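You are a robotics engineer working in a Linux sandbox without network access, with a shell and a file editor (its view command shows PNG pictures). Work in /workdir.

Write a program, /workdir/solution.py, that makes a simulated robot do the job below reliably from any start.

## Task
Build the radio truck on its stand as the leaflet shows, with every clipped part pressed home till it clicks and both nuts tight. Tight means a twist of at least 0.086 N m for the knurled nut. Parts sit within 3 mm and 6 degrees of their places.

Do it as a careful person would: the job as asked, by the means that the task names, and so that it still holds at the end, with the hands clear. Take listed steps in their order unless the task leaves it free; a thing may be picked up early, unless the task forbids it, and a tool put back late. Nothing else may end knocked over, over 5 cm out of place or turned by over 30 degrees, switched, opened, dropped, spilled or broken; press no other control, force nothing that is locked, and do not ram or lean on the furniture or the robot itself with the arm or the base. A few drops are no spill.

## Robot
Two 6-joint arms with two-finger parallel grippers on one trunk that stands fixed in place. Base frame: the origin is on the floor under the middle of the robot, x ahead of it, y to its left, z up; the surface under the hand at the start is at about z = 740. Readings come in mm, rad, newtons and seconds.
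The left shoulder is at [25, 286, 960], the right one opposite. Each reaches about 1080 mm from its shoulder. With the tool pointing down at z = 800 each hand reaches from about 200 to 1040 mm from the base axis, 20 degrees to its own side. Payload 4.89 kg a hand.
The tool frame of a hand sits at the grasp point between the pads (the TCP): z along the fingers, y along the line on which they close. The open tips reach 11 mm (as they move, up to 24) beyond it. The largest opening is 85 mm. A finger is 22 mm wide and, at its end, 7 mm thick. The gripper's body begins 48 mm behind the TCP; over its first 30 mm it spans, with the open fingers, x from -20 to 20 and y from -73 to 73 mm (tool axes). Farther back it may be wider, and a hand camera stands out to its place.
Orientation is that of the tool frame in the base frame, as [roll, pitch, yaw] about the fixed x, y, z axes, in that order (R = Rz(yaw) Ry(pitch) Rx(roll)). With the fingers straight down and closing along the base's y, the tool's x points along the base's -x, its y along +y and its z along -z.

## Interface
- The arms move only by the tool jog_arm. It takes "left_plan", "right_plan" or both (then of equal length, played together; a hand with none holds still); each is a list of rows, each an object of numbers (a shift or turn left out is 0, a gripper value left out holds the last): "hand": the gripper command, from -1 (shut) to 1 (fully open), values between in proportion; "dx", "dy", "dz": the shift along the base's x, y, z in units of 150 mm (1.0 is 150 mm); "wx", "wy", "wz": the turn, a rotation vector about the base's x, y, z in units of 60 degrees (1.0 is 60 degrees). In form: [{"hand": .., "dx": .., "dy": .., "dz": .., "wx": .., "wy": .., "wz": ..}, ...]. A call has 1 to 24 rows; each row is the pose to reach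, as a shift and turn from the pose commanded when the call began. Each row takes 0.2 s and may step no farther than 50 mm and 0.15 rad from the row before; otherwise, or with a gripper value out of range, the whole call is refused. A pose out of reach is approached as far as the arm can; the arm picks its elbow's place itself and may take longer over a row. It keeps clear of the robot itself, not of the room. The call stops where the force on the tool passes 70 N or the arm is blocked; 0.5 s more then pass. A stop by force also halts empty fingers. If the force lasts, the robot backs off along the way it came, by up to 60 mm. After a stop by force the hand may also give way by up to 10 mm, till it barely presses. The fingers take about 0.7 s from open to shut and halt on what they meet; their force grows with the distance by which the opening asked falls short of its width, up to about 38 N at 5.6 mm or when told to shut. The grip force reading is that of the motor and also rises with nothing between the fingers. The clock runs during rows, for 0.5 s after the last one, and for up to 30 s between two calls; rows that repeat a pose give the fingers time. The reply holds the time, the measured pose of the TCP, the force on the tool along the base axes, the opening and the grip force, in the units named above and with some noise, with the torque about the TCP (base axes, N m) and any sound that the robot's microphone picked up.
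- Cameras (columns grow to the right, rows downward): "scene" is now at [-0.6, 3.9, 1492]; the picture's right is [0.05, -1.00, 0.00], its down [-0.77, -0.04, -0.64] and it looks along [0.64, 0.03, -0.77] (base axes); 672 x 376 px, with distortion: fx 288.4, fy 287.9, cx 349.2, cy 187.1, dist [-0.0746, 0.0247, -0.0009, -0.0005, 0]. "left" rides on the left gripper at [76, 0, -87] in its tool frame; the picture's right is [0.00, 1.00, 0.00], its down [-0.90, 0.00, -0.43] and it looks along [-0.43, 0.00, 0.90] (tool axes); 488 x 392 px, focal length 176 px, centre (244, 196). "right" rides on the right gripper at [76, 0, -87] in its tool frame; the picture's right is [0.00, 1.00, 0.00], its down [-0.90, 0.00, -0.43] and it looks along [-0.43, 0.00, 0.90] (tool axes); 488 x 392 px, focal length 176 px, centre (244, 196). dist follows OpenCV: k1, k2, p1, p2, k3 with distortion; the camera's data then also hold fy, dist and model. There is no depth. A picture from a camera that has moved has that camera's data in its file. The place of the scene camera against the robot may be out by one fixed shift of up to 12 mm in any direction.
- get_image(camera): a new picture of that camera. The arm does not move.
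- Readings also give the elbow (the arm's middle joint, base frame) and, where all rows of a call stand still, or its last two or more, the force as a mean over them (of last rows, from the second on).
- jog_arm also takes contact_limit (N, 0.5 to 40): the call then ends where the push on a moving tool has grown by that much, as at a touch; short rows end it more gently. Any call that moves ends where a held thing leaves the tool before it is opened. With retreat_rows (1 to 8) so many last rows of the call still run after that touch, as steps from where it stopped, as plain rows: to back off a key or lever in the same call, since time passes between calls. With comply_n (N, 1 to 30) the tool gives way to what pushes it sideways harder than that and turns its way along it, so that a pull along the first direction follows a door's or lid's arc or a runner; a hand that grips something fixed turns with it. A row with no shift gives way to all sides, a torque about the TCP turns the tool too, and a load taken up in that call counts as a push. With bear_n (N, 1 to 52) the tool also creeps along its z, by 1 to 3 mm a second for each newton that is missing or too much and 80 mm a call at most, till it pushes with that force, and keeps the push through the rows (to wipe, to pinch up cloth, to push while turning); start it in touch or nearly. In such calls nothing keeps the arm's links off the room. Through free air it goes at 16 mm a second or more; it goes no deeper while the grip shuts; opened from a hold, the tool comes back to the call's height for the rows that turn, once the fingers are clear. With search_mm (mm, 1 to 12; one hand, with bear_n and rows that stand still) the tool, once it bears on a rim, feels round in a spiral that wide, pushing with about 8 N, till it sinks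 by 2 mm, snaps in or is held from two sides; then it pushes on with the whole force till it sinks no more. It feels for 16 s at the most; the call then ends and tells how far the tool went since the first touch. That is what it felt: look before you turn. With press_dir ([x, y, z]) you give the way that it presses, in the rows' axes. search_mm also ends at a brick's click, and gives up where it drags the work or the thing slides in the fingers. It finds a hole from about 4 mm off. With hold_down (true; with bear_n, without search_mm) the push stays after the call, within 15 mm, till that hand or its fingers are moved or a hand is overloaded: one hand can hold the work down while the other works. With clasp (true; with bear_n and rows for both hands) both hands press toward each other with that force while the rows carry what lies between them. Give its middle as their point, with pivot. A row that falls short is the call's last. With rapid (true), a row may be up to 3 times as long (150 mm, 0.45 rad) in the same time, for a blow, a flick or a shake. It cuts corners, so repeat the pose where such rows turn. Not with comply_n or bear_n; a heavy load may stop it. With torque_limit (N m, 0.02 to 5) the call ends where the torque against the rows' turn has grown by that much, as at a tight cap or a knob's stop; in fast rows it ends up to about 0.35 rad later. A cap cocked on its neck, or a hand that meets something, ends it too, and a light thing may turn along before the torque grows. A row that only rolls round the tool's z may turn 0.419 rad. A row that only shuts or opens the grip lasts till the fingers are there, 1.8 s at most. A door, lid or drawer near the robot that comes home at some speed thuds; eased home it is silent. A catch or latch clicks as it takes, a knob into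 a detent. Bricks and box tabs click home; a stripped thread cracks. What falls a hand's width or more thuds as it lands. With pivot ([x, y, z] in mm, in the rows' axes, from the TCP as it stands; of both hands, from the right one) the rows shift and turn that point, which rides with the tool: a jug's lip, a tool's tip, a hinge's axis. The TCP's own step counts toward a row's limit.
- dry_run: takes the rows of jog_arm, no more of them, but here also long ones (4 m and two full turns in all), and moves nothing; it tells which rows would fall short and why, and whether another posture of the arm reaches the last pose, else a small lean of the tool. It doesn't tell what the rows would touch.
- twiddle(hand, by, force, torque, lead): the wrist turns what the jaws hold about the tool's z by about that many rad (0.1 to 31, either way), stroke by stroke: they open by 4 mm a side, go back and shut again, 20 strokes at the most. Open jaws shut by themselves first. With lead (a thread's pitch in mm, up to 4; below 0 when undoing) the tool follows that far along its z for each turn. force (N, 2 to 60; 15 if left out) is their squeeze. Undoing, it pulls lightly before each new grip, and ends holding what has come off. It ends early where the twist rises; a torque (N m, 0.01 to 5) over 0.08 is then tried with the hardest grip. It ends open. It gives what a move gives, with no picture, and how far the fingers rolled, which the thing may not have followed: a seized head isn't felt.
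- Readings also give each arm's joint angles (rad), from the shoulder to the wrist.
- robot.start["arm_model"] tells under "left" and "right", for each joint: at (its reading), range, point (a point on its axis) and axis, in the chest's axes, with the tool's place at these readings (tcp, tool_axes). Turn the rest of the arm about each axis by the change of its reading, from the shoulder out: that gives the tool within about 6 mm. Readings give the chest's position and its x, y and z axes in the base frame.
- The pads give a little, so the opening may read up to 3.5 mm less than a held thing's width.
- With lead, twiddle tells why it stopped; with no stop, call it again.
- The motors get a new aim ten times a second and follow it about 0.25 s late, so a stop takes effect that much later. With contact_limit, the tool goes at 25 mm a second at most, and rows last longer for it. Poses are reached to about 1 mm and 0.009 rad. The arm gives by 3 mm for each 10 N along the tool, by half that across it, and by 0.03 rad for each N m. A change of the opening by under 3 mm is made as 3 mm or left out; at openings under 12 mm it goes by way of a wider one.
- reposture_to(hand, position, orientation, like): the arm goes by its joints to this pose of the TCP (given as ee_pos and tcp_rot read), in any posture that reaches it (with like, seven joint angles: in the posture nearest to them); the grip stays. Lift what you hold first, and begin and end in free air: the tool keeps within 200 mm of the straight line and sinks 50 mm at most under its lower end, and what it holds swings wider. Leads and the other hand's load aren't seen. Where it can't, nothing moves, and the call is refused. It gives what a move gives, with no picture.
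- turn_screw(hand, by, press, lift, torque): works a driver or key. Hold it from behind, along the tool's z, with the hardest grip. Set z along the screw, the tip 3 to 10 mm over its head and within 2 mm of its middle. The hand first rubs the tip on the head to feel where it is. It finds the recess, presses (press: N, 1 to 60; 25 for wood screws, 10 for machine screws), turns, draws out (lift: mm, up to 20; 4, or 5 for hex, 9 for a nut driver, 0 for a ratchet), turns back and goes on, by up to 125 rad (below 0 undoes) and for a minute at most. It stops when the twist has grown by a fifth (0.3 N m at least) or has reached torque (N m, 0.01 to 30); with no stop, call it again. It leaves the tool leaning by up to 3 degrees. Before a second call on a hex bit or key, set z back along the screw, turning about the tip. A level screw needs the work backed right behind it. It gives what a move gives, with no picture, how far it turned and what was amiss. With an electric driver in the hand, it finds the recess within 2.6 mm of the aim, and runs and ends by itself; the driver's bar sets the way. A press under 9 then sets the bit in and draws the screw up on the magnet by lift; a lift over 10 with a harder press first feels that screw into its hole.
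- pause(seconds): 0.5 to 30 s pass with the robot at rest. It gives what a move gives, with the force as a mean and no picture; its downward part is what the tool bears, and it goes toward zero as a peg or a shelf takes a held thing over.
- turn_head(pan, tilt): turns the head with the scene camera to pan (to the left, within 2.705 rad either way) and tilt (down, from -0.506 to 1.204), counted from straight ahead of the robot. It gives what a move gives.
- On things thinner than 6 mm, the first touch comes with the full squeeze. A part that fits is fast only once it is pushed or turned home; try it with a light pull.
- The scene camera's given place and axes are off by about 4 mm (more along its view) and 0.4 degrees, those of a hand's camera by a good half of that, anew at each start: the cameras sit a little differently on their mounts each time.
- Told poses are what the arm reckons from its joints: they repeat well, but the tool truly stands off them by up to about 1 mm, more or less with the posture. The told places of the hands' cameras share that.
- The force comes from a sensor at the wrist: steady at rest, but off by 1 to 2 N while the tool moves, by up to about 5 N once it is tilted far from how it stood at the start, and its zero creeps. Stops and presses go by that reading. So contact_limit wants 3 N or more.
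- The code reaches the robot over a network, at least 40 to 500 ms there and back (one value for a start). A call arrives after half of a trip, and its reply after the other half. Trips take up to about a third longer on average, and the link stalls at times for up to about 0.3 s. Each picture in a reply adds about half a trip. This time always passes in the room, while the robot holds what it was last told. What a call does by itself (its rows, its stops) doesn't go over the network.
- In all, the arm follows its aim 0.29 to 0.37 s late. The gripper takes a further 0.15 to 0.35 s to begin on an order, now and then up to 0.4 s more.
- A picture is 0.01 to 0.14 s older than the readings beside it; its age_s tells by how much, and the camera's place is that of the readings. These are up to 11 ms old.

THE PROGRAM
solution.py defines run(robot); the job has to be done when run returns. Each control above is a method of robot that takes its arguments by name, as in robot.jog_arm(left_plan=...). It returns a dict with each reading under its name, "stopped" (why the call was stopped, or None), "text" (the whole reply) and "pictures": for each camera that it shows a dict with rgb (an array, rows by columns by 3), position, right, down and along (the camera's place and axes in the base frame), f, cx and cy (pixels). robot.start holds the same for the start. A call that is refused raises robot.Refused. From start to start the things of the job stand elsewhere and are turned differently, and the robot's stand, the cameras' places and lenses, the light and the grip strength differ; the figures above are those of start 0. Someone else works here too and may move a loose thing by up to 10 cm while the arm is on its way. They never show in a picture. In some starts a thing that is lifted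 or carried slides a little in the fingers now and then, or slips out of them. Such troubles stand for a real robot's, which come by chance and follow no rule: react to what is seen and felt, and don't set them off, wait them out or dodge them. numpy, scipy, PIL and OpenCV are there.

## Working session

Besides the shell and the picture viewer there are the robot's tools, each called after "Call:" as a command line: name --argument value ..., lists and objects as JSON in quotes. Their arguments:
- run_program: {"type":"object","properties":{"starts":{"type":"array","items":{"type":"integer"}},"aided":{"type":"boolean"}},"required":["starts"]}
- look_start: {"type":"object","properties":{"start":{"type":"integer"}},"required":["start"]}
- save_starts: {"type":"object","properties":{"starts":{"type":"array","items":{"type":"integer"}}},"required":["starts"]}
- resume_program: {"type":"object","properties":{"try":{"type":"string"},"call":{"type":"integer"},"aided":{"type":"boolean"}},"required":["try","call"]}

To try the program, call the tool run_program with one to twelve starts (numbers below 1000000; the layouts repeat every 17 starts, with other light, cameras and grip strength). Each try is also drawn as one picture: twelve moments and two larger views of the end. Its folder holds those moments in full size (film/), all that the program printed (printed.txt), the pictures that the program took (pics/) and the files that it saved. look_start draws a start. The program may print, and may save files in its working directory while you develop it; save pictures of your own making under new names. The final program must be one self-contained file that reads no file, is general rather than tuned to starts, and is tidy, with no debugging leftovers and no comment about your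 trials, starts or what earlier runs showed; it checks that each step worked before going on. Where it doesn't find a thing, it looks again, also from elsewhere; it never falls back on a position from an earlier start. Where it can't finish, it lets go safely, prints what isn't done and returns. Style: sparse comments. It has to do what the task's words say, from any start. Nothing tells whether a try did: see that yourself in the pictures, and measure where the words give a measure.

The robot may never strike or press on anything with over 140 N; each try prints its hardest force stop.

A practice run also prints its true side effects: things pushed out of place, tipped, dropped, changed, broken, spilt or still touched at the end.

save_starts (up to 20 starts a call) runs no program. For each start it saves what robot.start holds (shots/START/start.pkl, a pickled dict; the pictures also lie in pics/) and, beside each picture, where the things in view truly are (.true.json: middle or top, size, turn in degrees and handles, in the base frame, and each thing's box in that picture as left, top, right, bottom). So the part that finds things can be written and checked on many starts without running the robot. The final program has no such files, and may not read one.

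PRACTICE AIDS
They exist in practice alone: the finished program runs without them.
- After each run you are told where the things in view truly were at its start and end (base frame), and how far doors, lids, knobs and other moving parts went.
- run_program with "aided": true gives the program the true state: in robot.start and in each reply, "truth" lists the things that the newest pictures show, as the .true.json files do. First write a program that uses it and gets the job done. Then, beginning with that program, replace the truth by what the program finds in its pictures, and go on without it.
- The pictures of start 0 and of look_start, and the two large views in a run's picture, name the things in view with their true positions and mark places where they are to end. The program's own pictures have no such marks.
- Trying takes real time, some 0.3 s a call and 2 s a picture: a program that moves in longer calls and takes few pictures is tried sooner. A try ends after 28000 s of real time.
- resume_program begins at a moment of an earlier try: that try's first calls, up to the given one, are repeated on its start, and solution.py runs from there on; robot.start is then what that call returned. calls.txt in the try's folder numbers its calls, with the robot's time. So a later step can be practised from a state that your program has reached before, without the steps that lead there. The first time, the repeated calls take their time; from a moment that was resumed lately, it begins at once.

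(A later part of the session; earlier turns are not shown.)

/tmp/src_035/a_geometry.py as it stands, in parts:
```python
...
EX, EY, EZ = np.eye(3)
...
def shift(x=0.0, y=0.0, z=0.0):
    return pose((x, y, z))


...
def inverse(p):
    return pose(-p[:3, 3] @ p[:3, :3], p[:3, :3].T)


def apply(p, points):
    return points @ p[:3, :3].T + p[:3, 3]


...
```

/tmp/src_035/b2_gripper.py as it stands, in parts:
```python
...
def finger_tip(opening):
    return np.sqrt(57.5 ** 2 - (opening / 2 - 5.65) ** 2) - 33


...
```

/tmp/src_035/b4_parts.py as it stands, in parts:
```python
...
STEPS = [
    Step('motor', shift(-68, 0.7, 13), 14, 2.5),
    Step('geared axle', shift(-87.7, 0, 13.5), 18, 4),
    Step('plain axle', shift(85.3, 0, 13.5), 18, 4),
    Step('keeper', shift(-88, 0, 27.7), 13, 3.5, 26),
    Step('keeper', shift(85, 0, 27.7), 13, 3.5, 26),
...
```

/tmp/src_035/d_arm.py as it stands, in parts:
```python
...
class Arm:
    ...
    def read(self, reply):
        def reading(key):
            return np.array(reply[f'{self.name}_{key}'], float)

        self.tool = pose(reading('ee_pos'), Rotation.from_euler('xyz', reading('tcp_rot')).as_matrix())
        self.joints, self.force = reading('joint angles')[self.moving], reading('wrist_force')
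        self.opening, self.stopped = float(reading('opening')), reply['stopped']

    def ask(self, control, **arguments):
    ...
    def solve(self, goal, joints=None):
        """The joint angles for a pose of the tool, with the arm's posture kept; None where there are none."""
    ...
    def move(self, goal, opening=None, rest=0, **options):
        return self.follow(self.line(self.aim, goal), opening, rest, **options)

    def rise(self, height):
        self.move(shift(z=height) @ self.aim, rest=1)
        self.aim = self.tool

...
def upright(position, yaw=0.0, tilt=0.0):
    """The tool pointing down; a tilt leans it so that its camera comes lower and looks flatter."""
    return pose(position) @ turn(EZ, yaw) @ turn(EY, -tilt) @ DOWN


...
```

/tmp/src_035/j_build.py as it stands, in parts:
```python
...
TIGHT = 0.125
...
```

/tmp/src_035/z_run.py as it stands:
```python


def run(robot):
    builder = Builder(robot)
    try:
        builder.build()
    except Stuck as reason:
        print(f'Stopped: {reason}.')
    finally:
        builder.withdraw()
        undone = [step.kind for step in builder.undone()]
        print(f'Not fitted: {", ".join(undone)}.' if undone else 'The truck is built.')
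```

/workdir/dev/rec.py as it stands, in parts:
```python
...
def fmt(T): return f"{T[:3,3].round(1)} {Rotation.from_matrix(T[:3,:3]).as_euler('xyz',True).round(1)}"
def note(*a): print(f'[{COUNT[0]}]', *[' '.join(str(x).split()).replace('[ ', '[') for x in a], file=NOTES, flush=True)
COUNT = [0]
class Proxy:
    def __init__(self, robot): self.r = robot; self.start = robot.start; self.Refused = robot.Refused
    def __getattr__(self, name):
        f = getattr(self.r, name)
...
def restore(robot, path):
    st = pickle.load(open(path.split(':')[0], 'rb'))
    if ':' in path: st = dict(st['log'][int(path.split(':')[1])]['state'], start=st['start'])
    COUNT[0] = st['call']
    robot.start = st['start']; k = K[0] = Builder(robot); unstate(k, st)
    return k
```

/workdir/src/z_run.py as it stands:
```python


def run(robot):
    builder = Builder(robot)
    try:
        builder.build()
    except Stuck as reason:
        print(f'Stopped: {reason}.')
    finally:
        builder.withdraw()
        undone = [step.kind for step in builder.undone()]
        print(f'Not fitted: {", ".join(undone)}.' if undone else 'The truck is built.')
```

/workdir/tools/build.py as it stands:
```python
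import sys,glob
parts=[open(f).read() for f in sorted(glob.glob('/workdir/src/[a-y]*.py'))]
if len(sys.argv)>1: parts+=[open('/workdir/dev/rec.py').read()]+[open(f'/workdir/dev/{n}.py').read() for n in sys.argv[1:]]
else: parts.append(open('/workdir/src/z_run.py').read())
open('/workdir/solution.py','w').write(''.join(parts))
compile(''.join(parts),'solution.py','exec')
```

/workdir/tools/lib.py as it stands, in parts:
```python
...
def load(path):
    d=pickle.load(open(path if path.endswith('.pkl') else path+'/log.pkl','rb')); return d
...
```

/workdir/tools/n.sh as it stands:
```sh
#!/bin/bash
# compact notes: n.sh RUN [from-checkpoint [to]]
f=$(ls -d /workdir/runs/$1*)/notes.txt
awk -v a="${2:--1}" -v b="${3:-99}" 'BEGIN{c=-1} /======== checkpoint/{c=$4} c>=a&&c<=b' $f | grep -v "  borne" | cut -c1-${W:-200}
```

```bash
cd /workdir; W=230 tools/n.sh 035_start122 7 10 | head -70; grep -h twiddled runs/035_*/notes.txt | cut -c1-110
```

```text
[367] ======== checkpoint 7 battery cpu 156
[373] examine battery [121, 122, 123] [-341.6 2.4 -17.6] [-0. 0. -104.6] s0.58 m0.79 moved 0.5
[373] -- mount battery left [-2.5 0. 20.6] [180. 0. 180.] 32 2.3
[375] hover 124 [1.1 -0.1 -0.2 0. 0.1 0.4] s0.83 l146 [0.8 0. ]
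[378] gripped 31.9 32 [-0.6 0. 0.4] [0.1 -0.2 1.8]
[381] held 125 battery [-0.3 0. 0.9 -0.1 -0. 0.1] s0.69 l130 [0.2 0. ] first 0.00
[381] truck [-0.3 0.1 0. 0. 0. -0.3] s0.55 l938
[383] touch [0.8 -0.2 -1. ] [0.5 -0.8 1.8]
[384] borne [0.2 -0.4 -1.3] [1.1 0. 4.8]
[388] seated battery 126 [0.3 0.2 0.1 0.6 0.5 -0.2] s0.77 l131 set()
[388] ======== checkpoint 8 strap cpu 159
[394] examine strap [127, 128, 129] [-174.1 -134. -28.6] [2.8 -15.3 87.4] s0.67 m0.66 moved 0.4
[394] -- mount strap left [0. 0. 29.] [180. 0. 180.] 7 1.9
[396] hover 130 [0.2 0.3 -0.1 0. 0. -0. ] s0.80 l115 [0.8 0. ]
[399] gripped 8.1 7 [-0.2 -0. -0.1] [0. 0.3 1.9]
[402] held 131 strap [-0.8 0. 0.9 -0. -1.3 -0. ] s0.68 l78 [0.7 0.7] first 0.00
[402] truck [0.2 -0.1 0.1 -0. 0. 0. ] s0.57 l845
[404] touch [0.5 -0.1 -0.1] [0.1 -0.2 1.4]
[405] borne [0.8 -0.3 -0.4] [-0.7 0.4 5.9]
[409] seated strap 132 [0.3 0.1 0. -0.3 0.2 -0.5] s0.66 l91 set()
[409] ======== checkpoint 9 nut cpu 162
[415] examine nut [133, 134, 135] [-60.3 -186.4 -34.2] [0. -0. -60.1] s0.64 m0.68 moved 1.4
[415] -- mount nut left [0. 0. 23.5] [180. 0. 0.] 15.6 1.9
[417] hover 136 [0.4 -0. -0. -0. 0. 0. ] s0.65 l33 [0.7 0. ]
[420] gripped 16.0 15.6 [-0.3 0. 0.5] [-0.6 -0.3 1. ]
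[423] held 137 nut [-0.3 0.1 0.2 0.1 0.2 -0. ] s0.64 l24 [-0.3 0. ] first 0.00
[423] truck [0.1 0.3 -0. -0. 0. -0. ] s0.54 l869
[425] touch [0.2 -0.5 -0.5] [-0.6 -0.3 1.7]
[426] borne [0.2 -0.5 -0.5] [-1.3 0.1 5.5]
[432] > twiddle {'by': 31, 'force': 15, 'torque': 0.125, 'lead': 0.05}  | fingers rolled: 18.151 strokes: 7
[432] twiddled -1.0 18.151 [-47. -0.2 50.4] [179.8 -0.1 100. ] 24.9 [-0.6 -0.7 0.6]
[434] > twiddle {'by': 31, 'force': 15, 'torque': 0.125, 'lead': 0.05}  | fingers rolled: 15.708 strokes: 6
[434] twiddled -1.0 15.708 [-47.3 -0.1 50.2] [179.4 0.8 100.7] 24.9 [0.3 -0.5 1.2]
[436] > twiddle {'by': 31, 'force': 15, 'torque': 0.125, 'lead': 0.05} the twist at the wrist rose to the torque asked for | fingers rolled: 4.014 strokes: 4
[436] twiddled -1.0 4.014 [-46.8 0.4 50.9] [-179.4 -0.3 -80.5] 24.9 [0.1 0.6 1. ]
[438] > twiddle {'by': 31, 'force': 15, 'torque': 0.125, 'lead': 0.05} the twist at the wrist rose to the torque asked for | fingers rolled: 0.017 strokes: 2
[438] twiddled -1.0 0.017 [-46.8 0.3 50.9] [-179.6 -0.4 -85. ] 24.9 [0. -0.6 0.7]
[440] seated nut 138 [0.4 -0.7 -0. 0.5 0.7 0. ] s0.61 l33 set()
[440] ======== checkpoint 10 nut cpu 167
[448] examine nut [139, 140, 141] [262.4 240. -34.6] [-0. -0. 152.3] s0.59 m0.71 moved 1.8
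[448] -- mount nut right [5.6 0. 22.7] [180. 15. 0.] 15.6 4.7
[450] hover 142 [0.1 -0.5 -0. -0. 0. 0. ] s0.60 l36 [0.7 0. ]
[452] settled [-0.8 -0.1 1.3 0.2 -0.1 -0. ] [-0.8 -0.2 0.6 -0.3 0.1 0. ]
[454] gripped 15.7 15.6 [-0.3 -0. 0.2] [-0.4 -1. 0.9]
[457] held 143 nut [-0.1 -0. 0.2 -0. 0.6 0. ] s0.55 l24 [0.1 0. ] first 0.00
[457] truck [-0.6 -0.1 -0.3 -0. -0. 0.2] s0.54 l1200
[459] touch [-0.2 0.3 -0.4] [-0.6 -0.4 1.3]
[460] borne [-0.2 0.3 -0.4] [-1.3 -0.6 5.7]
[466] > twiddle {'by': 31, 'force': 15, 'torque': 0.125, 'lead': 0.05}  | fingers rolled: 18.5 strokes: 7
[466] twiddled 3.0 18.5 [30.7 -0.6 53.4] [179.8 -0.6 139.6] 24.9 [-0.5 -0.5 0. ]
[468] > twiddle {'by': 31, 'force': 15, 'torque': 0.125, 'lead': 0.05}  | fingers rolled: 15.708 strokes: 6
[468] twiddled 3.0 15.708 [30.6 -0.5 53.9] [179.1 -0.4 139.9] 24.9 [-0.9 0. -0.4]
[470] > twiddle {'by': 31, 'force': 15, 'torque': 0.125, 'lead': 0.05} the jaws are shut, and hold nothing | fingers rolled: 0.0 strokes: 0
[470] twiddled 3.0 0.0 [30.2 -0.7 57.7] [179.1 -0.4 139.9] 0.0 [-0.7 -0.5 -0.6]
[472] > twiddle {'by': 31, 'force': 15, 'torque': 0.125, 'lead': 0.05} the jaws are shut, and hold nothing | fingers rolled: 0.0 strokes: 0
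[472] twiddled 3.0 0.0 [30.3 -0.7 57.7] [179.1 -0.4 139.9] 0.0 [-1. -0.1 -1. ]
[474] > twiddle {'by': 31, 'force': 15, 'torque': 0.125, 'lead': 0.05} the jaws are shut, and hold nothing | fingers rolled: 0.0 strokes: 0
[474] twiddled 3.0 0.0 [30.3 -0.7 57.7] [179.1 -0.4 139.9] 0.0 [-1. -0.4 -0.5]
[475] !! TAKE OFF nut
[481] examine nut [144, 145, 146] [32.8 -1.1 29.3] [12.2 -78.7 -161.8] s0.48 m0.38 moved 2.1
[481] -- lay open nut right [-21.7 0. 11. ] [180. 67.5 180. ] 15.6 7.3
[484] hover 147 [-0.4 0.6 -0. -0. -0. -0. ] s0.68 l20 [0.9 0.1]
[487] gripped 16.5 15.6 [-0.3 0. 0. ] [-1.6 -0.1 -0.7]
[490] > jog_arm {} stopped in row 7 (right hand): the held thing left the tool | 
[490] !! TROUBLE the nut has slipped in the fingers
[503] followed truck [-25. -13.2 1.9 -0. 0. 0.2] 0.37
[552] standing aerial 0.13
[552] SURVEY 148 177 [('body', [305, 110, 4]), ('spoiler', [332, 31, -2]), ('bumper', [209, 20, -17]), ('bumper', [31, 130, -18]), ('lamp bar', [37, -181, -34]), ('nut', [-28, -49, 12]), ('stopper', [206, -111, -19]), ('stopper', 
[558] examine nut [178, 179, 180] [-33.5 -27.1 36.8] [-20.9 -60.3 -69. ] s0.52 m0.19 moved 33.2
[558] -- lay open nut left [-18.6 0. 16.3] [180. -52.5 0. ] 15.6 11.4
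[363] twiddled -1.0 18.5 [-46.5 -0.4 49.4] [179.9 0.4 110.4] 24.6 [-0.8 0.4 -0.2]
[365] twiddled -1.0 15.708 [-45.8 -0.7 50.5] [-179.3 0.5 110.4] 24.6 [-0.3 0.3 0. ]
[367] twiddled -1.0 3.543 [-46.6 -0.3 50.1] [179.9 -0.5 -112.8] 24.6 [-0.7 0.4 -0.5]
[369] twiddled -1.0 0.017 [-46.4 0.3 51.3] [-180. -0.5 -116.4] 24.6 [0.1 0.9 -0.1]
[396] twiddled 3.0 18.326 [30.8 -0.6 54.3] [-179.8 0.4 149.2] 24.6 [-1. 0. -0.7]
[398] twiddled 3.0 15.708 [30.8 -1. 53.8] [179.3 -0.2 149. ] 24.6 [-0.5 0.1 0.2]
[400] twiddled 3.0 3.979 [31.2 -0.3 54.4] [-179.6 0.3 -31.1] 24.6 [-0.9 -0.1 -0.1]
[402] twiddled 3.0 0.017 [31. -0.3 55.4] [-179.6 0.4 -34.6] 24.6 [-0.8 0.3 -0.1]
[430] twiddled -1.0 18.151 [-47. 0.1 51. ] [-179.7 0.4 160.2] 24.8 [0.1 0.4 -0.3]
[432] twiddled -1.0 15.708 [-46.8 0.5 50.1] [-178.9 0.7 160.3] 24.8 [-0.4 0.2 0.3]
[434] twiddled -1.0 3.979 [-47.3 0.3 50.7] [179. -1.4 -25.6] 24.8 [-0.1 0. 0.3]
[436] twiddled -1.0 0.017 [-47.2 0.1 50.7] [179.1 -1.5 -28.3] 24.8 [0.1 0.4 -0.2]
[461] twiddled 3.0 18.326 [30.7 0.1 52.2] [-179.8 0.1 149.7] 24.8 [-1. 0.1 0.1]
[463] twiddled 3.0 15.708 [31. -0.9 53.7] [179.7 -0.8 149.1] 24.3 [0.1 0.5 -0.3]
[465] twiddled 3.0 3.526 [30.9 -0.3 54.8] [179.9 0.5 -80.7] 24.3 [0. 0.4 -0.3]
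[467] twiddled 3.0 0.017 [30.7 -0.2 54.9] [179.8 0.5 -84.9] 24.3 [0.1 0.4 -0.7]
[369] twiddled -1.0 18.326 [-47.4 -1.7 49.8] [179.3 -0.2 90.1] 24.5 [1. 0.6 -0.8]
[371] twiddled -1.0 15.708 [-46.6 0.1 49. ] [179.8 0. 90.1] 24.5 [0.8 0.7 -0.8]
[373] twiddled -1.0 4.014 [-47.4 -0.5 50.7] [-179.5 0.1 -85.2] 24.8 [1. 0.2 -0.2]
[375] twiddled -1.0 0.017 [-47.3 0.7 50.7] [-179.6 0.1 -89.5] 24.8 [-0.1 0.2 -0.2]
[401] twiddled 3.0 18.5 [30.9 -0.8 53.9] [179.9 0.2 139.2] 24.5 [0.4 -0.3 0. ]
[403] twiddled 3.0 15.708 [30.5 -0.5 54.1] [179.1 0.2 138.8] 24.8 [0.3 0.1 0.1]
[405] twiddled 3.0 0.0 [31.7 -0.5 58.2] [-179.6 -0.1 -41.3] 0.0 [-0.1 0. 0.3]
[407] twiddled 3.0 0.0 [31.6 -0.4 57.7] [-179.6 -0.1 -41.3] 0.0 [-0.1 0. 0.1]
[409] twiddled 3.0 0.0 [31.6 -0.4 57.7] [-179.6 -0.1 -41.3] 0.0 [0.1 0.1 0.1]
[428] twiddled 3.0 3.665 [31. -0.1 54. ] [-179.9 -0.1 -45.6] 24.5 [0.4 0. -0.1]
[430] twiddled 3.0 0.0 [31.1 -0.9 57.5] [-179.9 -0.1 -45.6] 0.0 [0.3 -0.6 0. ]
[432] twiddled 3.0 0.0 [30.7 0.6 57.4] [-179.9 -0.1 -45.5] 0.0 [0.5 -0.5 0.2]
[434] twiddled 3.0 0.0 [30.7 0.5 57.4] [-179.9 -0.1 -45.5] 0.0 [0.4 -0.1 0.4]
[436] twiddled 3.0 0.0 [30.7 0.5 57.4] [-179.9 -0.1 -45.5] 0.0 [0.4 0. 0.2]
[456] twiddled 3.0 0.0 [30.7 -0.1 57.2] [-180. 0.1 -60.1] 0.0 [0.4 -0.1 0.7]
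[458] twiddled 3.0 0.0 [31.6 0.1 57.1] [-180. 0.1 -60.1] 0.0 [0.4 -0.1 0.4]
[460] twiddled 3.0 0.0 [31. 0.3 57.1] [-180. 0.1 -60.1] 0.0 [0.3 0. 0.7]
[462] twiddled 3.0 0.0 [31.1 -0.9 57.4] [-180. 0.1 -60.1] 0.0 [0.6 0. 0.5]
[464] twiddled 3.0 0.0 [30.9 -0.4 57.2] [-180. 0.1 -60.1] 0.0 [0.5 0.3 -0.1]
[553] twiddled 3.0 0.209 [31.1 0. 54.4] [179.9 0.3 -76.1] 24.5 [0.6 -0.3 0.1]
[524] twiddled -1.0 12.06 [-46.2 -0.9 53.5] [179.6 0.3 148.6] 66.5 [-0.5 -0.8 -1.9]
[526] twiddled -1.0 15.708 [-46.9 -0.7 50.7] [-179.6 0.4 148.8] 24.8 [-0.8 -1. -1.8]
[528] twiddled -1.0 10.263 [-46.5 -0.7 49.5] [-179.5 -0.1 -30.5] 24.8 [0. -0.8 -2.5]
[530] twiddled -1.0 0.017 [-47.2 -0. 50.8] [-179.6 -0.1 -34.6] 24.8 [0.1 -1.2 -2.4]
[557] twiddled 3.0 18.151 [30.4 -0.9 53.5] [179.5 0.8 99.8] 24.8 [0.6 -0.1 0.3]
[559] twiddled 3.0 15.708 [30.5 -0.6 53.5] [179.9 0.9 100.2] 24.8 [0.5 0.1 -0.1]
[561] twiddled 3.0 3.979 [30.3 0.2 54.8] [-179.6 -0.3 -84.8] 24.8 [0.8 0.6 0.3]
[563] twiddled 3.0 0.017 [30.9 -0.1 54.9] [-179.7 -0.3 -89.4] 24.8 [0.3 0.3 0.1]
[368] twiddled -1.0 18.151 [-46.9 -0.6 49.6] [179.7 0.6 99.9] 24.4 [0.2 0. 0. ]
[370] twiddled -1.0 15.708 [-46.7 -0.5 49.9] [-179.5 0.6 99.7] 24.8 [-0.4 0.2 -0.6]
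[372] twiddled -1.0 3.979 [-46.3 0.1 50.2] [179.8 -0.7 -83.5] 24.8 [-0.1 0.4 0.2]
[374] twiddled -1.0 0.017 [-46.7 -0.1 50.7] [179.9 -0.8 -87.5] 24.8 [0.4 0.1 0.2]
[399] twiddled 3.0 18.326 [31.5 -0.1 53.2] [-179.6 -0.6 89.7] 24.4 [-0.5 0. 0.2]
[401] twiddled 3.0 15.708 [30.4 -0.1 54.9] [180. -1. 89.6] 24.4 [0. -0.1 0.5]
[403] twiddled 3.0 3.979 [30.4 -0.1 55. ] [-179.9 0.6 -92.8] 24.4 [-0.3 0.2 -0.2]
[405] twiddled 3.0 0.017 [31. -0. 55.] [-179.8 0.5 -97.8] 24.4 [0.4 0.1 0.2]
[372] twiddled -1.0 18.326 [-46.7 -0.1 50.5] [179.6 -0.9 150.2] 24.8 [0.6 -0.6 0.2]
[374] twiddled -1.0 15.708 [-46.7 -0.3 49. ] [179.1 -0.5 150.9] 24.8 [0.7 -0.9 0.6]
[376] twiddled -1.0 3.491 [-46.3 -0.2 50.9] [-179.8 1.2 -77.6] 24.8 [0.1 -0.8 0.7]
[378] twiddled -1.0 0.0 [-46.7 -0. 51. ] [-179.7 1.2 -80.8] 24.8 [0.5 -0.6 0. ]
[404] twiddled 3.0 18.326 [30.6 0.6 53.9] [179.8 0. 90.8] 24.8 [-0.2 0.6 0.7]
[406] twiddled 3.0 15.708 [31.3 -0.4 53.6] [-179.7 -0.3 91.1] 24.8 [-0.2 0.1 0.8]
[408] twiddled 3.0 3.927 [31.4 -0.1 54.7] [179.5 -0. -91.3] 24.8 [0. 0.4 0.6]
[410] twiddled 3.0 0.017 [31.2 -0. 54.8] [179.5 0.1 -96.8] 24.8 [-1. -0.2 0.6]
[432] twiddled -1.0 18.151 [-47. -0.2 50.4] [179.8 -0.1 100. ] 24.9 [-0.6 -0.7 0.6]
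[434] twiddled -1.0 15.708 [-47.3 -0.1 50.2] [179.4 0.8 100.7] 24.9 [0.3 -0.5 1.2]
[436] twiddled -1.0 4.014 [-46.8 0.4 50.9] [-179.4 -0.3 -80.5] 24.9 [0.1 0.6 1. ]
[438] twiddled -1.0 0.017 [-46.8 0.3 50.9] [-179.6 -0.4 -85. ] 24.9 [0. -0.6 0.7]
[466] twiddled 3.0 18.5 [30.7 -0.6 53.4] [179.8 -0.6 139.6] 24.9 [-0.5 -0.5 0. ]
[468] twiddled 3.0 15.708 [30.6 -0.5 53.9] [179.1 -0.4 139.9] 24.9 [-0.9 0. -0.4]
[470] twiddled 3.0 0.0 [30.2 -0.7 57.7] [179.1 -0.4 139.9] 0.0 [-0.7 -0.5 -0.6]
[472] twiddled 3.0 0.0 [30.3 -0.7 57.7] [179.1 -0.4 139.9] 0.0 [-1. -0.1 -1. ]
[474] twiddled 3.0 0.0 [30.3 -0.7 57.7] [179.1 -0.4 139.9] 0.0 [-1. -0.4 -0.5]
```

```bash
cd /workdir; grep -H twiddled runs/0[0-2]*/notes.txt runs/03[0-4]*/notes.txt 2>/dev/null | sed 's/runs.//; s/.notes.txt//' | awk '{print $1,$3,$4,$5,$6,$7,$8}' | grep -E "\[ ?3[01]\." | awk '{print $1,$2,$3,$6}' | sed 's/:\[[0-9]*\]//' | awk '{k=$1; a[k]=a[k]" | "$2" "$3" "$4} END{for(k in a) print k a[k]}' | sort | cut -c1-200; grep -B3 -A3 "66.5" runs/035_start115/notes.txt | cut -c1-300; python3 - <<'E'
import json,glob
f=sorted(glob.glob('/workdir/shots/0/pics/*scene*.true.json'))[0]
for t in json.load(open(f)) if isinstance(json.load(open(f)),list) else json.load(open(f)).get('things'):
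    if any(w in t.get('name','') for w in ('servo','nut','receiver','strap')): print(t)
E
```

```text
028_start3 | 3.0 [18.5] 52.4] | 3.0 [18.5, -0. | 3.0 [18.5, [31.9 | 3.0 [18.5, 0.0]
030_start102 | 3.0 [18.326] 54.6] | 3.0 [18.326, 0.3 | 3.0 [18.326, [31. | 3.0 [18.326, 0.017]
030_start103 | 3.0 [18.5] 53.8] | 3.0 [18.5, -0.6 | 3.0 [18.5, [30.8 | 3.0 [18.5, 0.017]
030_start104 | 3.0 [18.5] 53.6] | 3.0 [18.5, -0.4 | 3.0 [18.5, [31.3 | 3.0 [18.5, 0.017]
030_start106 | 3.0 [18.5] 52.7] | 3.0 [18.5, -0.7 | 3.0 [18.5, [31.5 | 3.0 [18.5, 0.0]
030_start107 | 3.0 [18.326] 54.6] | 3.0 [18.326, 1.2 | 3.0 [18.326, [30.9 | 3.0 [18.326, 0.0]
030_start108 | 3.0 [18.151] 53.2] | 3.0 [18.151, -0.7 | 3.0 [18.151, [30.6 | 3.0 [18.151, 0.0]
030_start109 | 3.0 [18.326] 52.7] | 3.0 [18.326, -1.2 | 3.0 [18.326, [31.2 | 3.0 [18.326, 0.017]
030_start111 | 3.0 [18.5] 52.7] | 3.0 [18.5, 0.2 | 3.0 [18.5, [31.1 | 3.0 [18.5, 0.017]
030_start112 | 3.0 [18.326] 54.8] | 3.0 [18.326, 0.5 | 3.0 [18.326, [30.6 | 3.0 [18.326, 0.017]
[517] touch [-0.5 0.9 -0.8] [0. -1.2 -1.2]
[518] borne [-0.5 0.9 -0.8] [-0.7 0.1 5.4]
[524] > twiddle {'by': 31, 'force': 15, 'torque': 0.125, 'lead': 0.05}  | fingers rolled: 12.06 strokes: 6
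[524] twiddled -1.0 12.06 [-46.2 -0.9 53.5] [179.6 0.3 148.6] 66.5 [-0.5 -0.8 -1.9]
[526] > twiddle {'by': 31, 'force': 15, 'torque': 0.125, 'lead': 0.05}  | fingers rolled: 15.708 strokes: 6
[526] twiddled -1.0 15.708 [-46.9 -0.7 50.7] [-179.6 0.4 148.8] 24.8 [-0.8 -1. -1.8]
[528] > twiddle {'by': 31, 'force': 15, 'torque': 0.125, 'lead': 0.05} the twist at the wrist rose to the torque asked for | fingers rolled: 10.263 strokes: 6
{'name': 'battery strap', 'centre': [750.0, 391.0, 760.0], 'size': [92.0, 14.0, 13.0], 'yaw': -97.0, 'tilt': 0, 'foot_top_z': [754.0, 767.0], 'box': [243, 156, 267, 163]}
{'name': 'steering servo', 'centre': [427.0, 333.0, 755.0], 'size': [23.0, 12.0, 30.0], 'yaw': 109.0, 'tilt': 0, 'foot_top_z': [740.0, 769.0], 'box': [242, 231, 252, 240]}
{'name': 'receiver', 'centre': [429.0, 75.0, 748.0], 'size': [26.0, 16.0, 16.0], 'yaw': 174.0, 'tilt': 0, 'foot_top_z': [740.0, 756.0], 'box': [328, 234, 335, 244]}
{'name': 'knurled nut', 'centre': [406.0, -38.0, 746.0], 'size': [16.0, 16.0, 13.0], 'yaw': 69.0, 'tilt': 0, 'foot_top_z': [740.0, 753.0], 'box': [366, 243, 371, 250]}
{'name': 'knurled nut', 'centre': [639.0, -17.0, 760.0], 'size': [16.0, 16.0, 13.0], 'yaw': 81.0, 'tilt': 0, 'foot_top_z': [754.0, 767.0]}
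```

```bash
cd /workdir; W=260 tools/n.sh 035_start115 9 9 | head -30; sed -n 517,526p runs/035_start115/calls.txt | cut -c1-200; ls runs/035_start115; grep -n -i "twiddle" runs/035_start115/printed.txt | head
```

```text
[500] ======== checkpoint 9 nut cpu 200
[506] examine nut [168, 169, 170] [-6.1 -215.9 -34.7] [-0. 0. 99.] s0.63 m0.65 moved 2.6
[506] -- mount nut right [0. 0. 23.5] [180. 0. 0.] 15.6 2.0
[509] hover 171 [0.8 1. 0. -0. -0. 0. ] s0.67 l34 [0.8 0. ]
[512] gripped 15.6 15.6 [-0.1 0. -0.2] [-0.2 -1.5 -1.3]
[515] held 172 nut [-0.6 -0. -0.1 0. 0.4 0. ] s0.56 l25 [-0.4 0. ] first 0.00
[515] truck [0.1 0.9 0.2 0. 0. 0. ] s0.54 l1128
[517] touch [-0.5 0.9 -0.8] [0. -1.2 -1.2]
[518] borne [-0.5 0.9 -0.8] [-0.7 0.1 5.4]
[524] > twiddle {'by': 31, 'force': 15, 'torque': 0.125, 'lead': 0.05}  | fingers rolled: 12.06 strokes: 6
[524] twiddled -1.0 12.06 [-46.2 -0.9 53.5] [179.6 0.3 148.6] 66.5 [-0.5 -0.8 -1.9]
[526] > twiddle {'by': 31, 'force': 15, 'torque': 0.125, 'lead': 0.05}  | fingers rolled: 15.708 strokes: 6
[526] twiddled -1.0 15.708 [-46.9 -0.7 50.7] [-179.6 0.4 148.8] 24.8 [-0.8 -1. -1.8]
[528] > twiddle {'by': 31, 'force': 15, 'torque': 0.125, 'lead': 0.05} the twist at the wrist rose to the torque asked for | fingers rolled: 10.263 strokes: 6
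[528] twiddled -1.0 10.263 [-46.5 -0.7 49.5] [-179.5 -0.1 -30.5] 24.8 [0. -0.8 -2.5]
[530] > twiddle {'by': 31, 'force': 15, 'torque': 0.125, 'lead': 0.05} the twist at the wrist rose to the torque asked for | fingers rolled: 0.017 strokes: 2
[530] twiddled -1.0 0.017 [-47.2 -0. 50.8] [-179.6 -0.1 -34.6] 24.8 [0.1 -1.2 -2.4]
[532] seated nut 173 [-0.3 -0.5 -0. 0.1 0. -0. ] s0.61 l32 set()
517 1134.3 s jog_arm
518 1136.2 s jog_arm
519 1138.0 s jog_arm
520 1140.3 s jog_arm
521 1141.5 s jog_arm
522 1144.5 s jog_arm
523 1146.9 s jog_arm
524 1209.6 s twiddle
525 1210.8 s jog_arm
526 1273.4 s twiddle
calls.txt
cp_0.pkl
cp_1.pkl
cp_10.pkl
cp_11.pkl
cp_12.pkl
cp_13.pkl
cp_14.pkl
cp_15.pkl
cp_16.pkl
cp_17.pkl
cp_18.pkl
cp_2.pkl
cp_3.pkl
cp_4.pkl
cp_5.pkl
cp_6.pkl
cp_7.pkl
cp_8.pkl
cp_9.pkl
film
film.png
log.pkl
notes.txt
pics
printed.txt
solution.py
```

```bash
cd /workdir; cat > dev/nut.py <<'E'
def run(robot):
    k = restore(Proxy(robot), '/workdir/runs/035_start122/log.pkl:143')
    scene = k.scene; arm = k.arms[1]; arm.load = None
    COUNT[0] = 465
    arm.read(robot.pause(seconds=0.5)); arm.aim = arm.tool
    note('at', fmt(inverse(scene.truck) @ arm.tool), arm.opening, arm.joints*57.3, arm.limits[5])
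    centre = apply(scene.truck, STEPS[10].seat[:3, 3])
    def tool_at(yaw): return scene.truck @ upright(STEPS[10].seat[:3, 3] + (-1 + finger_tip(15.6)) * EZ, yaw)
    tool = min([tool_at(y) for y in (-15, 165)], key=lambda t: arm.solve(t)[5])
    note('j6', [arm.solve(tool_at(y))[5] for y in (-15, 165)])
    arm.move(shift(z=10) @ arm.aim)
    for i in range(19):
        arm.move(shift(z=7) @ tool, 24)
        arm.move(tool, rest=1, contact_limit=5)
        j = arm.joints[5]
        reply = arm.ask('twiddle', hand=arm.name, by=2.6, force=15, torque=TIGHT, lead=0.05)
        note('twiddled', round(reply['time'], 1), reply['fingers rolled'], round(j, 2), round(arm.joints[5], 2), fmt(inverse(scene.truck) @ arm.tool), arm.opening, arm.force)
        if 'torque' in (arm.stopped or '') and abs(reply['fingers rolled']) < 0.5: break
        arm.aim = arm.tool
        arm.move(shift(z=7) @ arm.aim)
    arm.aim = arm.tool; arm.rise(40)
E
python3 tools/build.py nut; sed -n 460,467p runs/035_start122/calls.txt
```

```text
460 1189.7 s jog_arm
461 1191.5 s jog_arm
462 1193.6 s jog_arm
463 1194.9 s jog_arm
464 1197.4 s jog_arm
465 1199.9 s jog_arm
466 1262.9 s twiddle
467 1264.2 s jog_arm
```

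Call:
resume_program --try "035_start122" --call 464 --aided true

```text
start 122: the program ran to its end; ended at 1460 s after 66 calls; force stops 0; side effects: none; picture: runs/036_start122/film.png
truly, at the start (base frame, mm): geared axle middle [510.0, 355.0, 770.0], turned 177.0 degrees; plain axle middle [802.0, 83.0, 784.0], turned -163.0 degrees; battery pack middle [685.0, 333.0, 763.0], turned 166.0 degrees; battery strap middle [547.0, 165.0, 759.0], turned -3.0 degrees; truck body middle [793.0, -315.0, 784.0], turned -90.0 degrees; truck motor middle [502.0, 228.0, 752.0], turned 50.0 degrees; axle keeper middle [804.0, 428.0, 766.0], turned 113.0 degrees; axle keeper middle [798.0, 200.0, 766.0], turned -57.0 degrees; steering servo middle [750.0, 301.0, 760.0], turned 83.0 degrees; receiver middle [535.0, 121.0, 748.0], turned -11.0 degrees; knurled nut middle [621.0, 80.0, 760.0], turned 75.0 degrees; bumper middle [704.0, -218.0, 762.0], turned -32.0 degrees; bumper middle [814.0, -41.0, 762.0], turned 2.0 degrees; post stopper middle [642.0, -145.0, 761.0], turned 78.0 degrees; post stopper middle [573.0, -216.0, 761.0], turned 95.0 degrees; spoiler middle [712.0, -342.0, 771.0], turned -169.0 degrees
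truly, at the end (base frame, mm): geared axle middle [682.0, 78.0, 794.0], turned -89.0 degrees; plain axle middle [685.0, -95.0, 794.0], turned 91.0 degrees; battery pack middle [683.0, -2.0, 790.0], turned 91.0 degrees; battery strap middle [683.0, -2.0, 806.0], turned -90.0 degrees; truck body middle [793.0, -315.0, 784.0], turned -90.0 degrees; truck motor middle [683.0, 58.0, 794.0], turned -89.0 degrees; axle keeper middle [684.0, -95.0, 809.0], turned 90.0 degrees; axle keeper middle [682.0, 78.0, 809.0], turned -90.0 degrees; steering servo middle [668.0, -65.0, 796.0], turned -89.0 degrees; receiver middle [699.0, -65.0, 789.0], turned -89.0 degrees; knurled nut middle [683.0, -41.0, 809.0], turned 167.0 degrees; knurled nut middle [683.0, 37.0, 809.0], turned -99.0 degrees; bumper middle [704.0, -218.0, 762.0], turned -32.0 degrees; bumper middle [814.0, -41.0, 762.0], turned 2.0 degrees; post stopper middle [630.0, -273.0, 761.0], turned 56.0 degrees; post stopper middle [573.0, -216.0, 761.0], turned 95.0 degrees
```

```bash
cd /workdir; cut -c1-220 runs/036_start122/notes.txt
```

```text
[465] at [31.2 -1.1 89.6] [179.8 -0. -59.9] 24.9 [20.7 38.9 77.9 116.7 89.8 -9.7] [-3.1 3.1]
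[465] j6 [np.float64(2.1904221005700357), np.float64(-0.9512647988212248)]
[469] > twiddle {'by': 2.6, 'force': 15, 'torque': 0.125, 'lead': 0.05}  | fingers rolled: 2.601 strokes: 2
[469] twiddled 1212.0 2.601 -0.95 1.65 [30.9 -0.6 51.1] [-180. 0. -164.1] 24.9 [-0.4 -0.5 0.4]
[473] > twiddle {'by': 2.6, 'force': 15, 'torque': 0.125, 'lead': 0.05}  | fingers rolled: 2.601 strokes: 2
[473] twiddled 1227.9 2.601 -0.95 1.65 [31.3 -0.3 51.3] [179.9 0.1 -164.1] 24.9 [-0.3 0.3 0.9]
[477] > twiddle {'by': 2.6, 'force': 15, 'torque': 0.125, 'lead': 0.05}  | fingers rolled: 2.601 strokes: 2
[477] twiddled 1243.8 2.601 -0.95 1.65 [30.7 -0.5 50.7] [-179.9 0.1 -164.1] 24.9 [-0.8 -0.3 0.2]
[481] > twiddle {'by': 2.6, 'force': 15, 'torque': 0.125, 'lead': 0.05}  | fingers rolled: 2.601 strokes: 2
[481] twiddled 1260.0 2.601 -0.96 1.65 [31.6 -1.1 51.4] [179.9 -0. -163.9] 24.9 [0.1 0.3 0.6]
[485] > twiddle {'by': 2.6, 'force': 15, 'torque': 0.125, 'lead': 0.05}  | fingers rolled: 2.601 strokes: 2
[485] twiddled 1275.8 2.601 -0.95 1.65 [31.4 -0.8 51.7] [-179.8 0.2 -164. ] 24.9 [-1.2 0.1 0. ]
[489] > twiddle {'by': 2.6, 'force': 15, 'torque': 0.125, 'lead': 0.05}  | fingers rolled: 2.601 strokes: 2
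[489] twiddled 1291.8 2.601 -0.95 1.65 [31.5 -0.7 50.2] [-180. -0. -164.1] 24.9 [0.1 -0.7 0.2]
[493] > twiddle {'by': 2.6, 'force': 15, 'torque': 0.125, 'lead': 0.05}  | fingers rolled: 2.601 strokes: 2
[493] twiddled 1307.5 2.601 -0.95 1.65 [31.4 -0.4 51. ] [-180. 0.1 -164. ] 24.9 [-1.1 -0.1 0.5]
[497] > twiddle {'by': 2.6, 'force': 15, 'torque': 0.125, 'lead': 0.05}  | fingers rolled: 2.601 strokes: 2
[497] twiddled 1323.2 2.601 -0.95 1.65 [31.6 -0.3 51.4] [179.9 -0.2 -164.1] 24.9 [-0.4 -0.6 -0.5]
[501] > twiddle {'by': 2.6, 'force': 15, 'torque': 0.125, 'lead': 0.05}  | fingers rolled: 2.601 strokes: 2
[501] twiddled 1338.9 2.601 -0.96 1.65 [31. -0.4 50.2] [-180. 0.1 -163.8] 24.9 [-0.2 0.4 0.5]
[505] > twiddle {'by': 2.6, 'force': 15, 'torque': 0.125, 'lead': 0.05}  | fingers rolled: 2.601 strokes: 2
[505] twiddled 1354.7 2.601 -0.95 1.65 [30.6 -0.4 51.7] [-179.7 -0.3 -164.1] 24.4 [-0.6 -0.4 -0.2]
[509] > twiddle {'by': 2.6, 'force': 15, 'torque': 0.125, 'lead': 0.05}  | fingers rolled: 2.601 strokes: 2
[509] twiddled 1370.8 2.601 -0.95 1.65 [30.3 -0.4 50.1] [179.9 -0.1 -164. ] 24.9 [-1.3 -0.9 0.5]
[513] > twiddle {'by': 2.6, 'force': 15, 'torque': 0.125, 'lead': 0.05}  | fingers rolled: 2.601 strokes: 2
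[513] twiddled 1386.5 2.601 -0.95 1.65 [30.7 -0.6 51.7] [-180. -0.1 -163.9] 24.9 [-0.3 -0.6 0.1]
[517] > twiddle {'by': 2.6, 'force': 15, 'torque': 0.125, 'lead': 0.05}  | fingers rolled: 2.601 strokes: 2
[517] twiddled 1402.3 2.601 -0.95 1.65 [31.3 -0.7 50.8] [-180. 0.1 -164.2] 24.9 [-0.3 -0.1 0.5]
[521] > twiddle {'by': 2.6, 'force': 15, 'torque': 0.125, 'lead': 0.05}  | fingers rolled: 2.601 strokes: 2
[521] twiddled 1418.0 2.601 -0.96 1.65 [30.9 -0.3 50.8] [-179.7 -0. -163.8] 24.9 [-0.3 0. 0.2]
[525] > twiddle {'by': 2.6, 'force': 15, 'torque': 0.125, 'lead': 0.05} the twist at the wrist rose to the torque asked for | fingers rolled: 1.414 strokes: 3
[525] twiddled 1440.5 1.414 -0.95 0.83 [31.2 -1.2 50.6] [179.7 -0.1 -117.1] 24.9 [-0.9 -0.1 0. ]
[529] > twiddle {'by': 2.6, 'force': 15, 'torque': 0.125, 'lead': 0.05} the twist at the wrist rose to the torque asked for | fingers rolled: 0.017 strokes: 2
[529] twiddled 1458.9 0.017 -0.95 -0.7 [31.3 -0.7 50.7] [179.8 0.1 -29.5] 24.9 [-0.4 -0.7 -0.2]
```

```bash
cd /workdir; W=200 tools/n.sh 035_start114 6 6 | head -14; W=260 tools/n.sh 035_start118 3 4 | head -50
```

```text
[277] ======== checkpoint 6 servo cpu 129
[283] examine servo [84, 85, 86] [-460.5 32.9 -27.9] [93.7 40.5 -175.1] s0.51 m0.84 moved 6.8
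[289] examine battery [87, 88, 89] [-436.9 81.2 -18. ] [-0. -0. 13.2] s0.67 m0.75 moved 0.3
[289] -- lay open battery left [0. 0. 20.6] [180. 0. 180.] 32 1.4
[291] hover 90 [0. 0.5 -0.2 -0.1 -0. -0.1] s0.82 l146 [0.9 0.1]
[294] gripped 31.9 32 [-0.3 -0. 0.5] [0.6 -0.3 -0.2]
[297] held 91 battery [-0.2 -0. 1.3 0.2 1. -0.2] s0.76 l128 [0.5 0. ] first 0.00
[299] put [-360. -54. -17.9] [0. 0. 60.] [0. 0.4 -0.1] [-0.3 -0.3 -0.4]
[301] !! TROUBLE there is no room to take the servo
[308] examine servo [92, 93, 94] [-463. 29. -29.8] [130.4 -0.7 -87.3] s0.78 m0.90 moved 4.8
[308] -- lay open servo left [0. 19.2 -15.2] [0. -45. 90.] 23 6.6
[311] hover 95 [-0.4 -0. -0.1 -0. 0. -0. ] s0.77 l59 [0.9 0.1]
[313] settled [-0.6 1. -0.3 -0.3 0.2 -0.1] [-0.4 0.2 0.4 -0.2 0.3 -0.3]
[315] gripped 23.2 23 [-0.7 0. -0.2] [0. 0. -0.3]
[187] ======== checkpoint 3 keeper cpu 113
[193] examine keeper [65, 66, 67] [-48.3 -199.2 -29.6] [-0. 0. -119.7] s0.70 m0.92 moved 1.3
[193] -- mount keeper left [0. 0. 27.6] [180. 0. 180.] 32 1.7
[195] hover 68 [-0.3 0.2 -0.1 -0. -0. 0.1] s0.71 l126 [1. 0.]
[198] gripped 31.8 32 [-0.2 0. -0.1] [-0.3 0.2 1.7]
[201] held 69 keeper [-0.4 0. -0.2 0.1 1.1 -0.3] s0.59 l93 [0.2 0. ] first 0.00
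[201] truck [0.5 0.3 0. -0. 0. 0.1] s0.52 l689
[203] touch [0.4 0.4 1.1] [-0.4 -0.8 2.4]
[204] borne [0.4 0.3 0.9] [-1.2 -0.4 5.5]
[205] borne 11 [-89.5 0.5 55.7] [179.7 0.8 179.9] [-2.2 0. 10.2]
[206] borne 14 [-89.4 0.5 55.6] [179.7 0.8 179.8] [-3.4 0.5 15. ]
[207] > jog_arm {'bear_n': 17}  | heard: snap
[207] borne 17 [-89.4 0.1 54.3] [179.8 1.1 179.9] [-3.9 0.4 16.8]
[210] ======== checkpoint 4 keeper cpu 117
[216] examine keeper [70, 71, 72] [-468.4 -47.4 -31.5] [-0.6 -55. 10.2] s0.65 m0.89 moved 0.7
[216] -- lay open keeper left [8.5 0. 9.7] [180. -60. 180.] 69 8.2
[219] hover 73 [-0. -0.3 0. -0. -0. -0.1] s0.70 l127 [0.9 0.1]
[222] gripped 69.3 69 [0.2 0. -0.4] [-0.6 -0.7 1.4]
[225] held 74 keeper [-1.1 0. 1.1 -0.5 2.9 0.3] s0.68 l155 [1. 0.] first 0.00
[227] put [-336. -198. -29.2] [-0. -6.6 30. ] [-0.1 0.5 -0. ] [0.9 -0.4 2. ]
[235] examine keeper [75, 76, 77] [-366.9 -215.4 -29.5] [180. 0. 30.] s0.62 m0.92 moved 35.4
[235] -- lay open keeper left [1.7 0. -13.6] [0. -7.5 0. ] 69 5.8
[237] hover 78 [0.2 -0.2 0. -0. 0. 0.1] s0.61 l141 [0.9 0. ]
[240] gripped 69.3 69 [-0.1 0. 0.6] [-0.4 -0.8 3.8]
[243] held 79 keeper [0.2 -0. -0.5 0.2 -2.2 -0. ] s0.51 l129 [0.9 0. ] first 0.02
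[245] put [-336. -198. -29.1] [-180. -42.5 -120. ] [-0.6 -0.1 0.9] [1.5 -1. 1.9]
[253] examine keeper [80, 81, 82] [-334.1 -195.1 -29. ] [-180. -57.3 -118.6] s0.60 m0.86 moved 3.5
[253] -- lay open keeper left [12.7 0. -3.6] [0. -67.5 0. ] 69 7.2
[255] hover 83 [0.4 -0.2 -0. 0. -0. -0.2] s0.70 l116 [0.8 0. ]
[258] gripped 68.9 69 [0. 0. 0.] [-0.8 -1.1 1.3]
[261] held 84 keeper [0.1 -0. 0.1 -0.1 0.8 0.1] s0.66 l153 [0.9 0. ] first 0.00
[263] put [-324. -198. -30.1] [0. -71.8 90. ] [0.3 0.2 0.6] [1.3 -0.2 2.2]
[271] examine keeper [85, 86, 87] [-324.4 -194.8 -32. ] [0.8 -54.6 89. ] s0.64 m0.88 moved 3.7
[271] -- mount keeper right [2.9 0. 29.4] [180. -7.5 180. ] 32 10.5
[273] off aim [-6.8 -66.5 77.1 -5.1 4.6 -1.3] [2.3 0.7 -1.8]
[273] !! TROUBLE the right arm was stopped on its way
[274] -- mount keeper right [2.9 0. 29.4] [180. -7.5 180. ] 32 10.5
[275] off aim [-4.9 -54.6 91.1 -4.4 3.5 -1. ] [1.7 1.7 -0.9]
[275] !! TROUBLE the right arm was stopped on its way
[276] -- mount keeper right [2.9 0. 29.4] [180. -7.5 180. ] 32 10.5
[277] off aim [-4.2 -43.6 102.4 -3.6 2.8 -0.6] [1.9 1.4 -1.1]
[277] !! TROUBLE the right arm was stopped on its way
[277] -- mount keeper right [2.9 0. 29.4] [180. -7.5 180. ] 32 10.5
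[278] off aim [-4.2 -43.7 102.5 -3.5 2.8 -0.5] [1.8 1.6 -1.1]
[278] !! TROUBLE the right arm was stopped on its way
[278] -- mount keeper right [2.9 0. 29.4] [180. -7.5 180. ] 32 10.5
[279] off aim [-4.2 -43.7 102.5 -3.5 2.8 -0.5] [2.1 1.3 -1.3]
[279] !! TROUBLE the right arm was stopped on its way
[279] -- mount keeper right [2.9 0. 29.4] [180. -7.5 180. ] 32 10.5
[280] off aim [-4.2 -43.7 102.5 -3.5 2.8 -0.5] [1.9 1.3 -0.9]
```

```bash
cd /workdir; cat /tmp/plan.py; cat tools/mock.py; python3 - <<'E'
import pickle,numpy as np
d=pickle.load(open('/workdir/runs/035_start114/log.pkl','rb'))
np.set_printoptions(precision=2,suppress=True,linewidth=150)
for k,v in d['start']['arm_model']['left'].items(): print(k, np.array(v) if not isinstance(v,str) else v)
E
```

```text
exec(open('/tmp/id.py').read().split("if __name__")[0])
from mock import Mock
res=pickle.load(open('/tmp/id.pkl','rb'))
def world(n):
    d,st,sc=setup(n); r=Mock(0); r.start=st['start']; k=Builder(r); k.scene=sc
    find_leaflet(sc,views_of(d,load(rundir(n)+'/cp_stock.pkl')['survey'],d['mount']))
    for t in sc.loose:
        for x in res:
            if x['n']==n and x['kind']==t.kind and np.linalg.norm(Thing(t.kind,x['fits'][0][0]).middle-t.middle)<20 and x['fits'][0][2]>.45: t.place=x['fits'][0][0]
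    if n==7:
        t=[t for t in sc.loose if t.kind=='stopper']; g=[x['fits'][0][0] for x in res if x['n']==7 and x['kind']=='stopper' and x['fits'][0][2]>.53]
        for a,b in zip(t,g): a.place=b
    return k
def tl(T): return round(angle(T[:3,2],-EZ))
def job(n):
    k=world(n); sc=k.scene; out=[f'{n}:']
    def put(t,why):
        t0=time.time(); p=plan_put_down(k.arms,sc,t); dt=time.time()-t0
        if p is None: out.append(f'!!NO-PUT {t.kind}({dt:.0f}s)'); return False
        out.append(f"{why}-{t.kind}[{angle(t.place[:3,2],EZ):.0f}>{angle(p.end[:3,2],EZ):.0f} c{p.cost:.0f}"+(f" {dt:.0f}s]" if dt>8 else "]"))
        t.place=p.end.copy(); t.place[2,3]-=apply(t.place,t.solid.corners)[:,2].min()-sc.floor(t.middle); return True
    for step in STEPS:
        for t in in_the_way(step,sc): put(t,'clr')
        for i in range(5):
            t=max((t for t in sc.loose if t.kind==step.kind),key=lambda t:t.place[2,2]); t0=time.time()
            p=plan_move(k.arms,sc,t,seatings(step,sc),True); dt=time.time()-t0
            if dt>8: out.append(f'({step.kind} {dt:.0f}s)')
            if p or not put(t,'trn'): break
        if not p: out.append(f'!!FAIL {step.kind}')
        elif p.cost>7.5: out.append(f'{step.kind}:c{p.cost:.0f},t{tl(p.start@p.grasp.tool)}/{tl(p.end@p.grasp.tool)}')
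        sc.loose.remove(t); sc.fitted[step]=Thing(step.kind,step.seat)
    return ' '.join(out)
if __name__=='__main__':
    import multiprocessing as mp
    with mp.Pool(2) as p:
        for s in p.imap(job,[int(a) for a in sys.argv[1:]] or range(17)): print(s,flush=True)
import pickle,numpy as np
from scipy.spatial.transform import Rotation as R_
class Mock:
    class Refused(Exception): pass
    def __init__(s,k):
        s.start=pickle.load(open(f'/workdir/shots/{k}/start.pkl','rb')); s.r=dict(s.start); s.calls=0; s.rows=0
    def jog_arm(s,**kw):
        s.calls+=1
        for h in ('left','right'):
            if h+'_plan' in kw:
                rows=kw[h+'_plan']; assert 1<=len(rows)<=24; s.rows+=len(rows); pp=np.zeros(3); pw=R_.identity()
                for r in rows:
                    p=np.array([r['dx'],r['dy'],r['dz']])*150; w=R_.from_rotvec(np.array([r['wx'],r['wy'],r['wz']])*np.pi/3)
                    assert np.linalg.norm(p-pp)<=50 and (w*pw.inv()).magnitude()<=.15; pp,pw=p,w
                s.r[h+'_ee_pos']=np.array(s.r[h+'_ee_pos'])+p; s.r[h+'_tcp_rot']=(w*R_.from_euler('xyz',s.r[h+'_tcp_rot'])).as_euler('xyz')
                if 'hand' in r: s.r[h+'_opening']=42.65*(r['hand']+1)
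        return s.r
    def get_image(s,camera): return s.start
at [0.08 0.04 0.   1.75 1.79 1.57 0.08]
range [[-2.97  2.97]
 [-1.66  1.95]
 [ 0.    0.  ]
 [ 0.03  2.86]
 [-1.15  4.76]
 [-2.97  2.97]
 [-3.05  3.05]]
point [[ 60.  420.    0. ]
 [ 49.2 282.4   0. ]
 [ 49.2 282.4   0. ]
 [ 75.4 411.8 424.7]
 [457.  381.8 340. ]
 [447.1 255.2 340. ]
 [546.8 247.3 240.1]]
axis [[ 0.    0.   -1.  ]
 [ 0.08  1.    0.  ]
 [ 0.    0.    0.  ]
 [ 0.08  1.    0.  ]
 [-0.08 -1.    0.  ]
 [ 1.   -0.08  0.  ]
 [-0.    0.    1.  ]]
slides [False False False False False False False]
tcp [547.  247.2  98.1]
tool_axes [[-1. -0. -0.]
 [-0.  1. -0.]
 [ 0. -0. -1.]]
```

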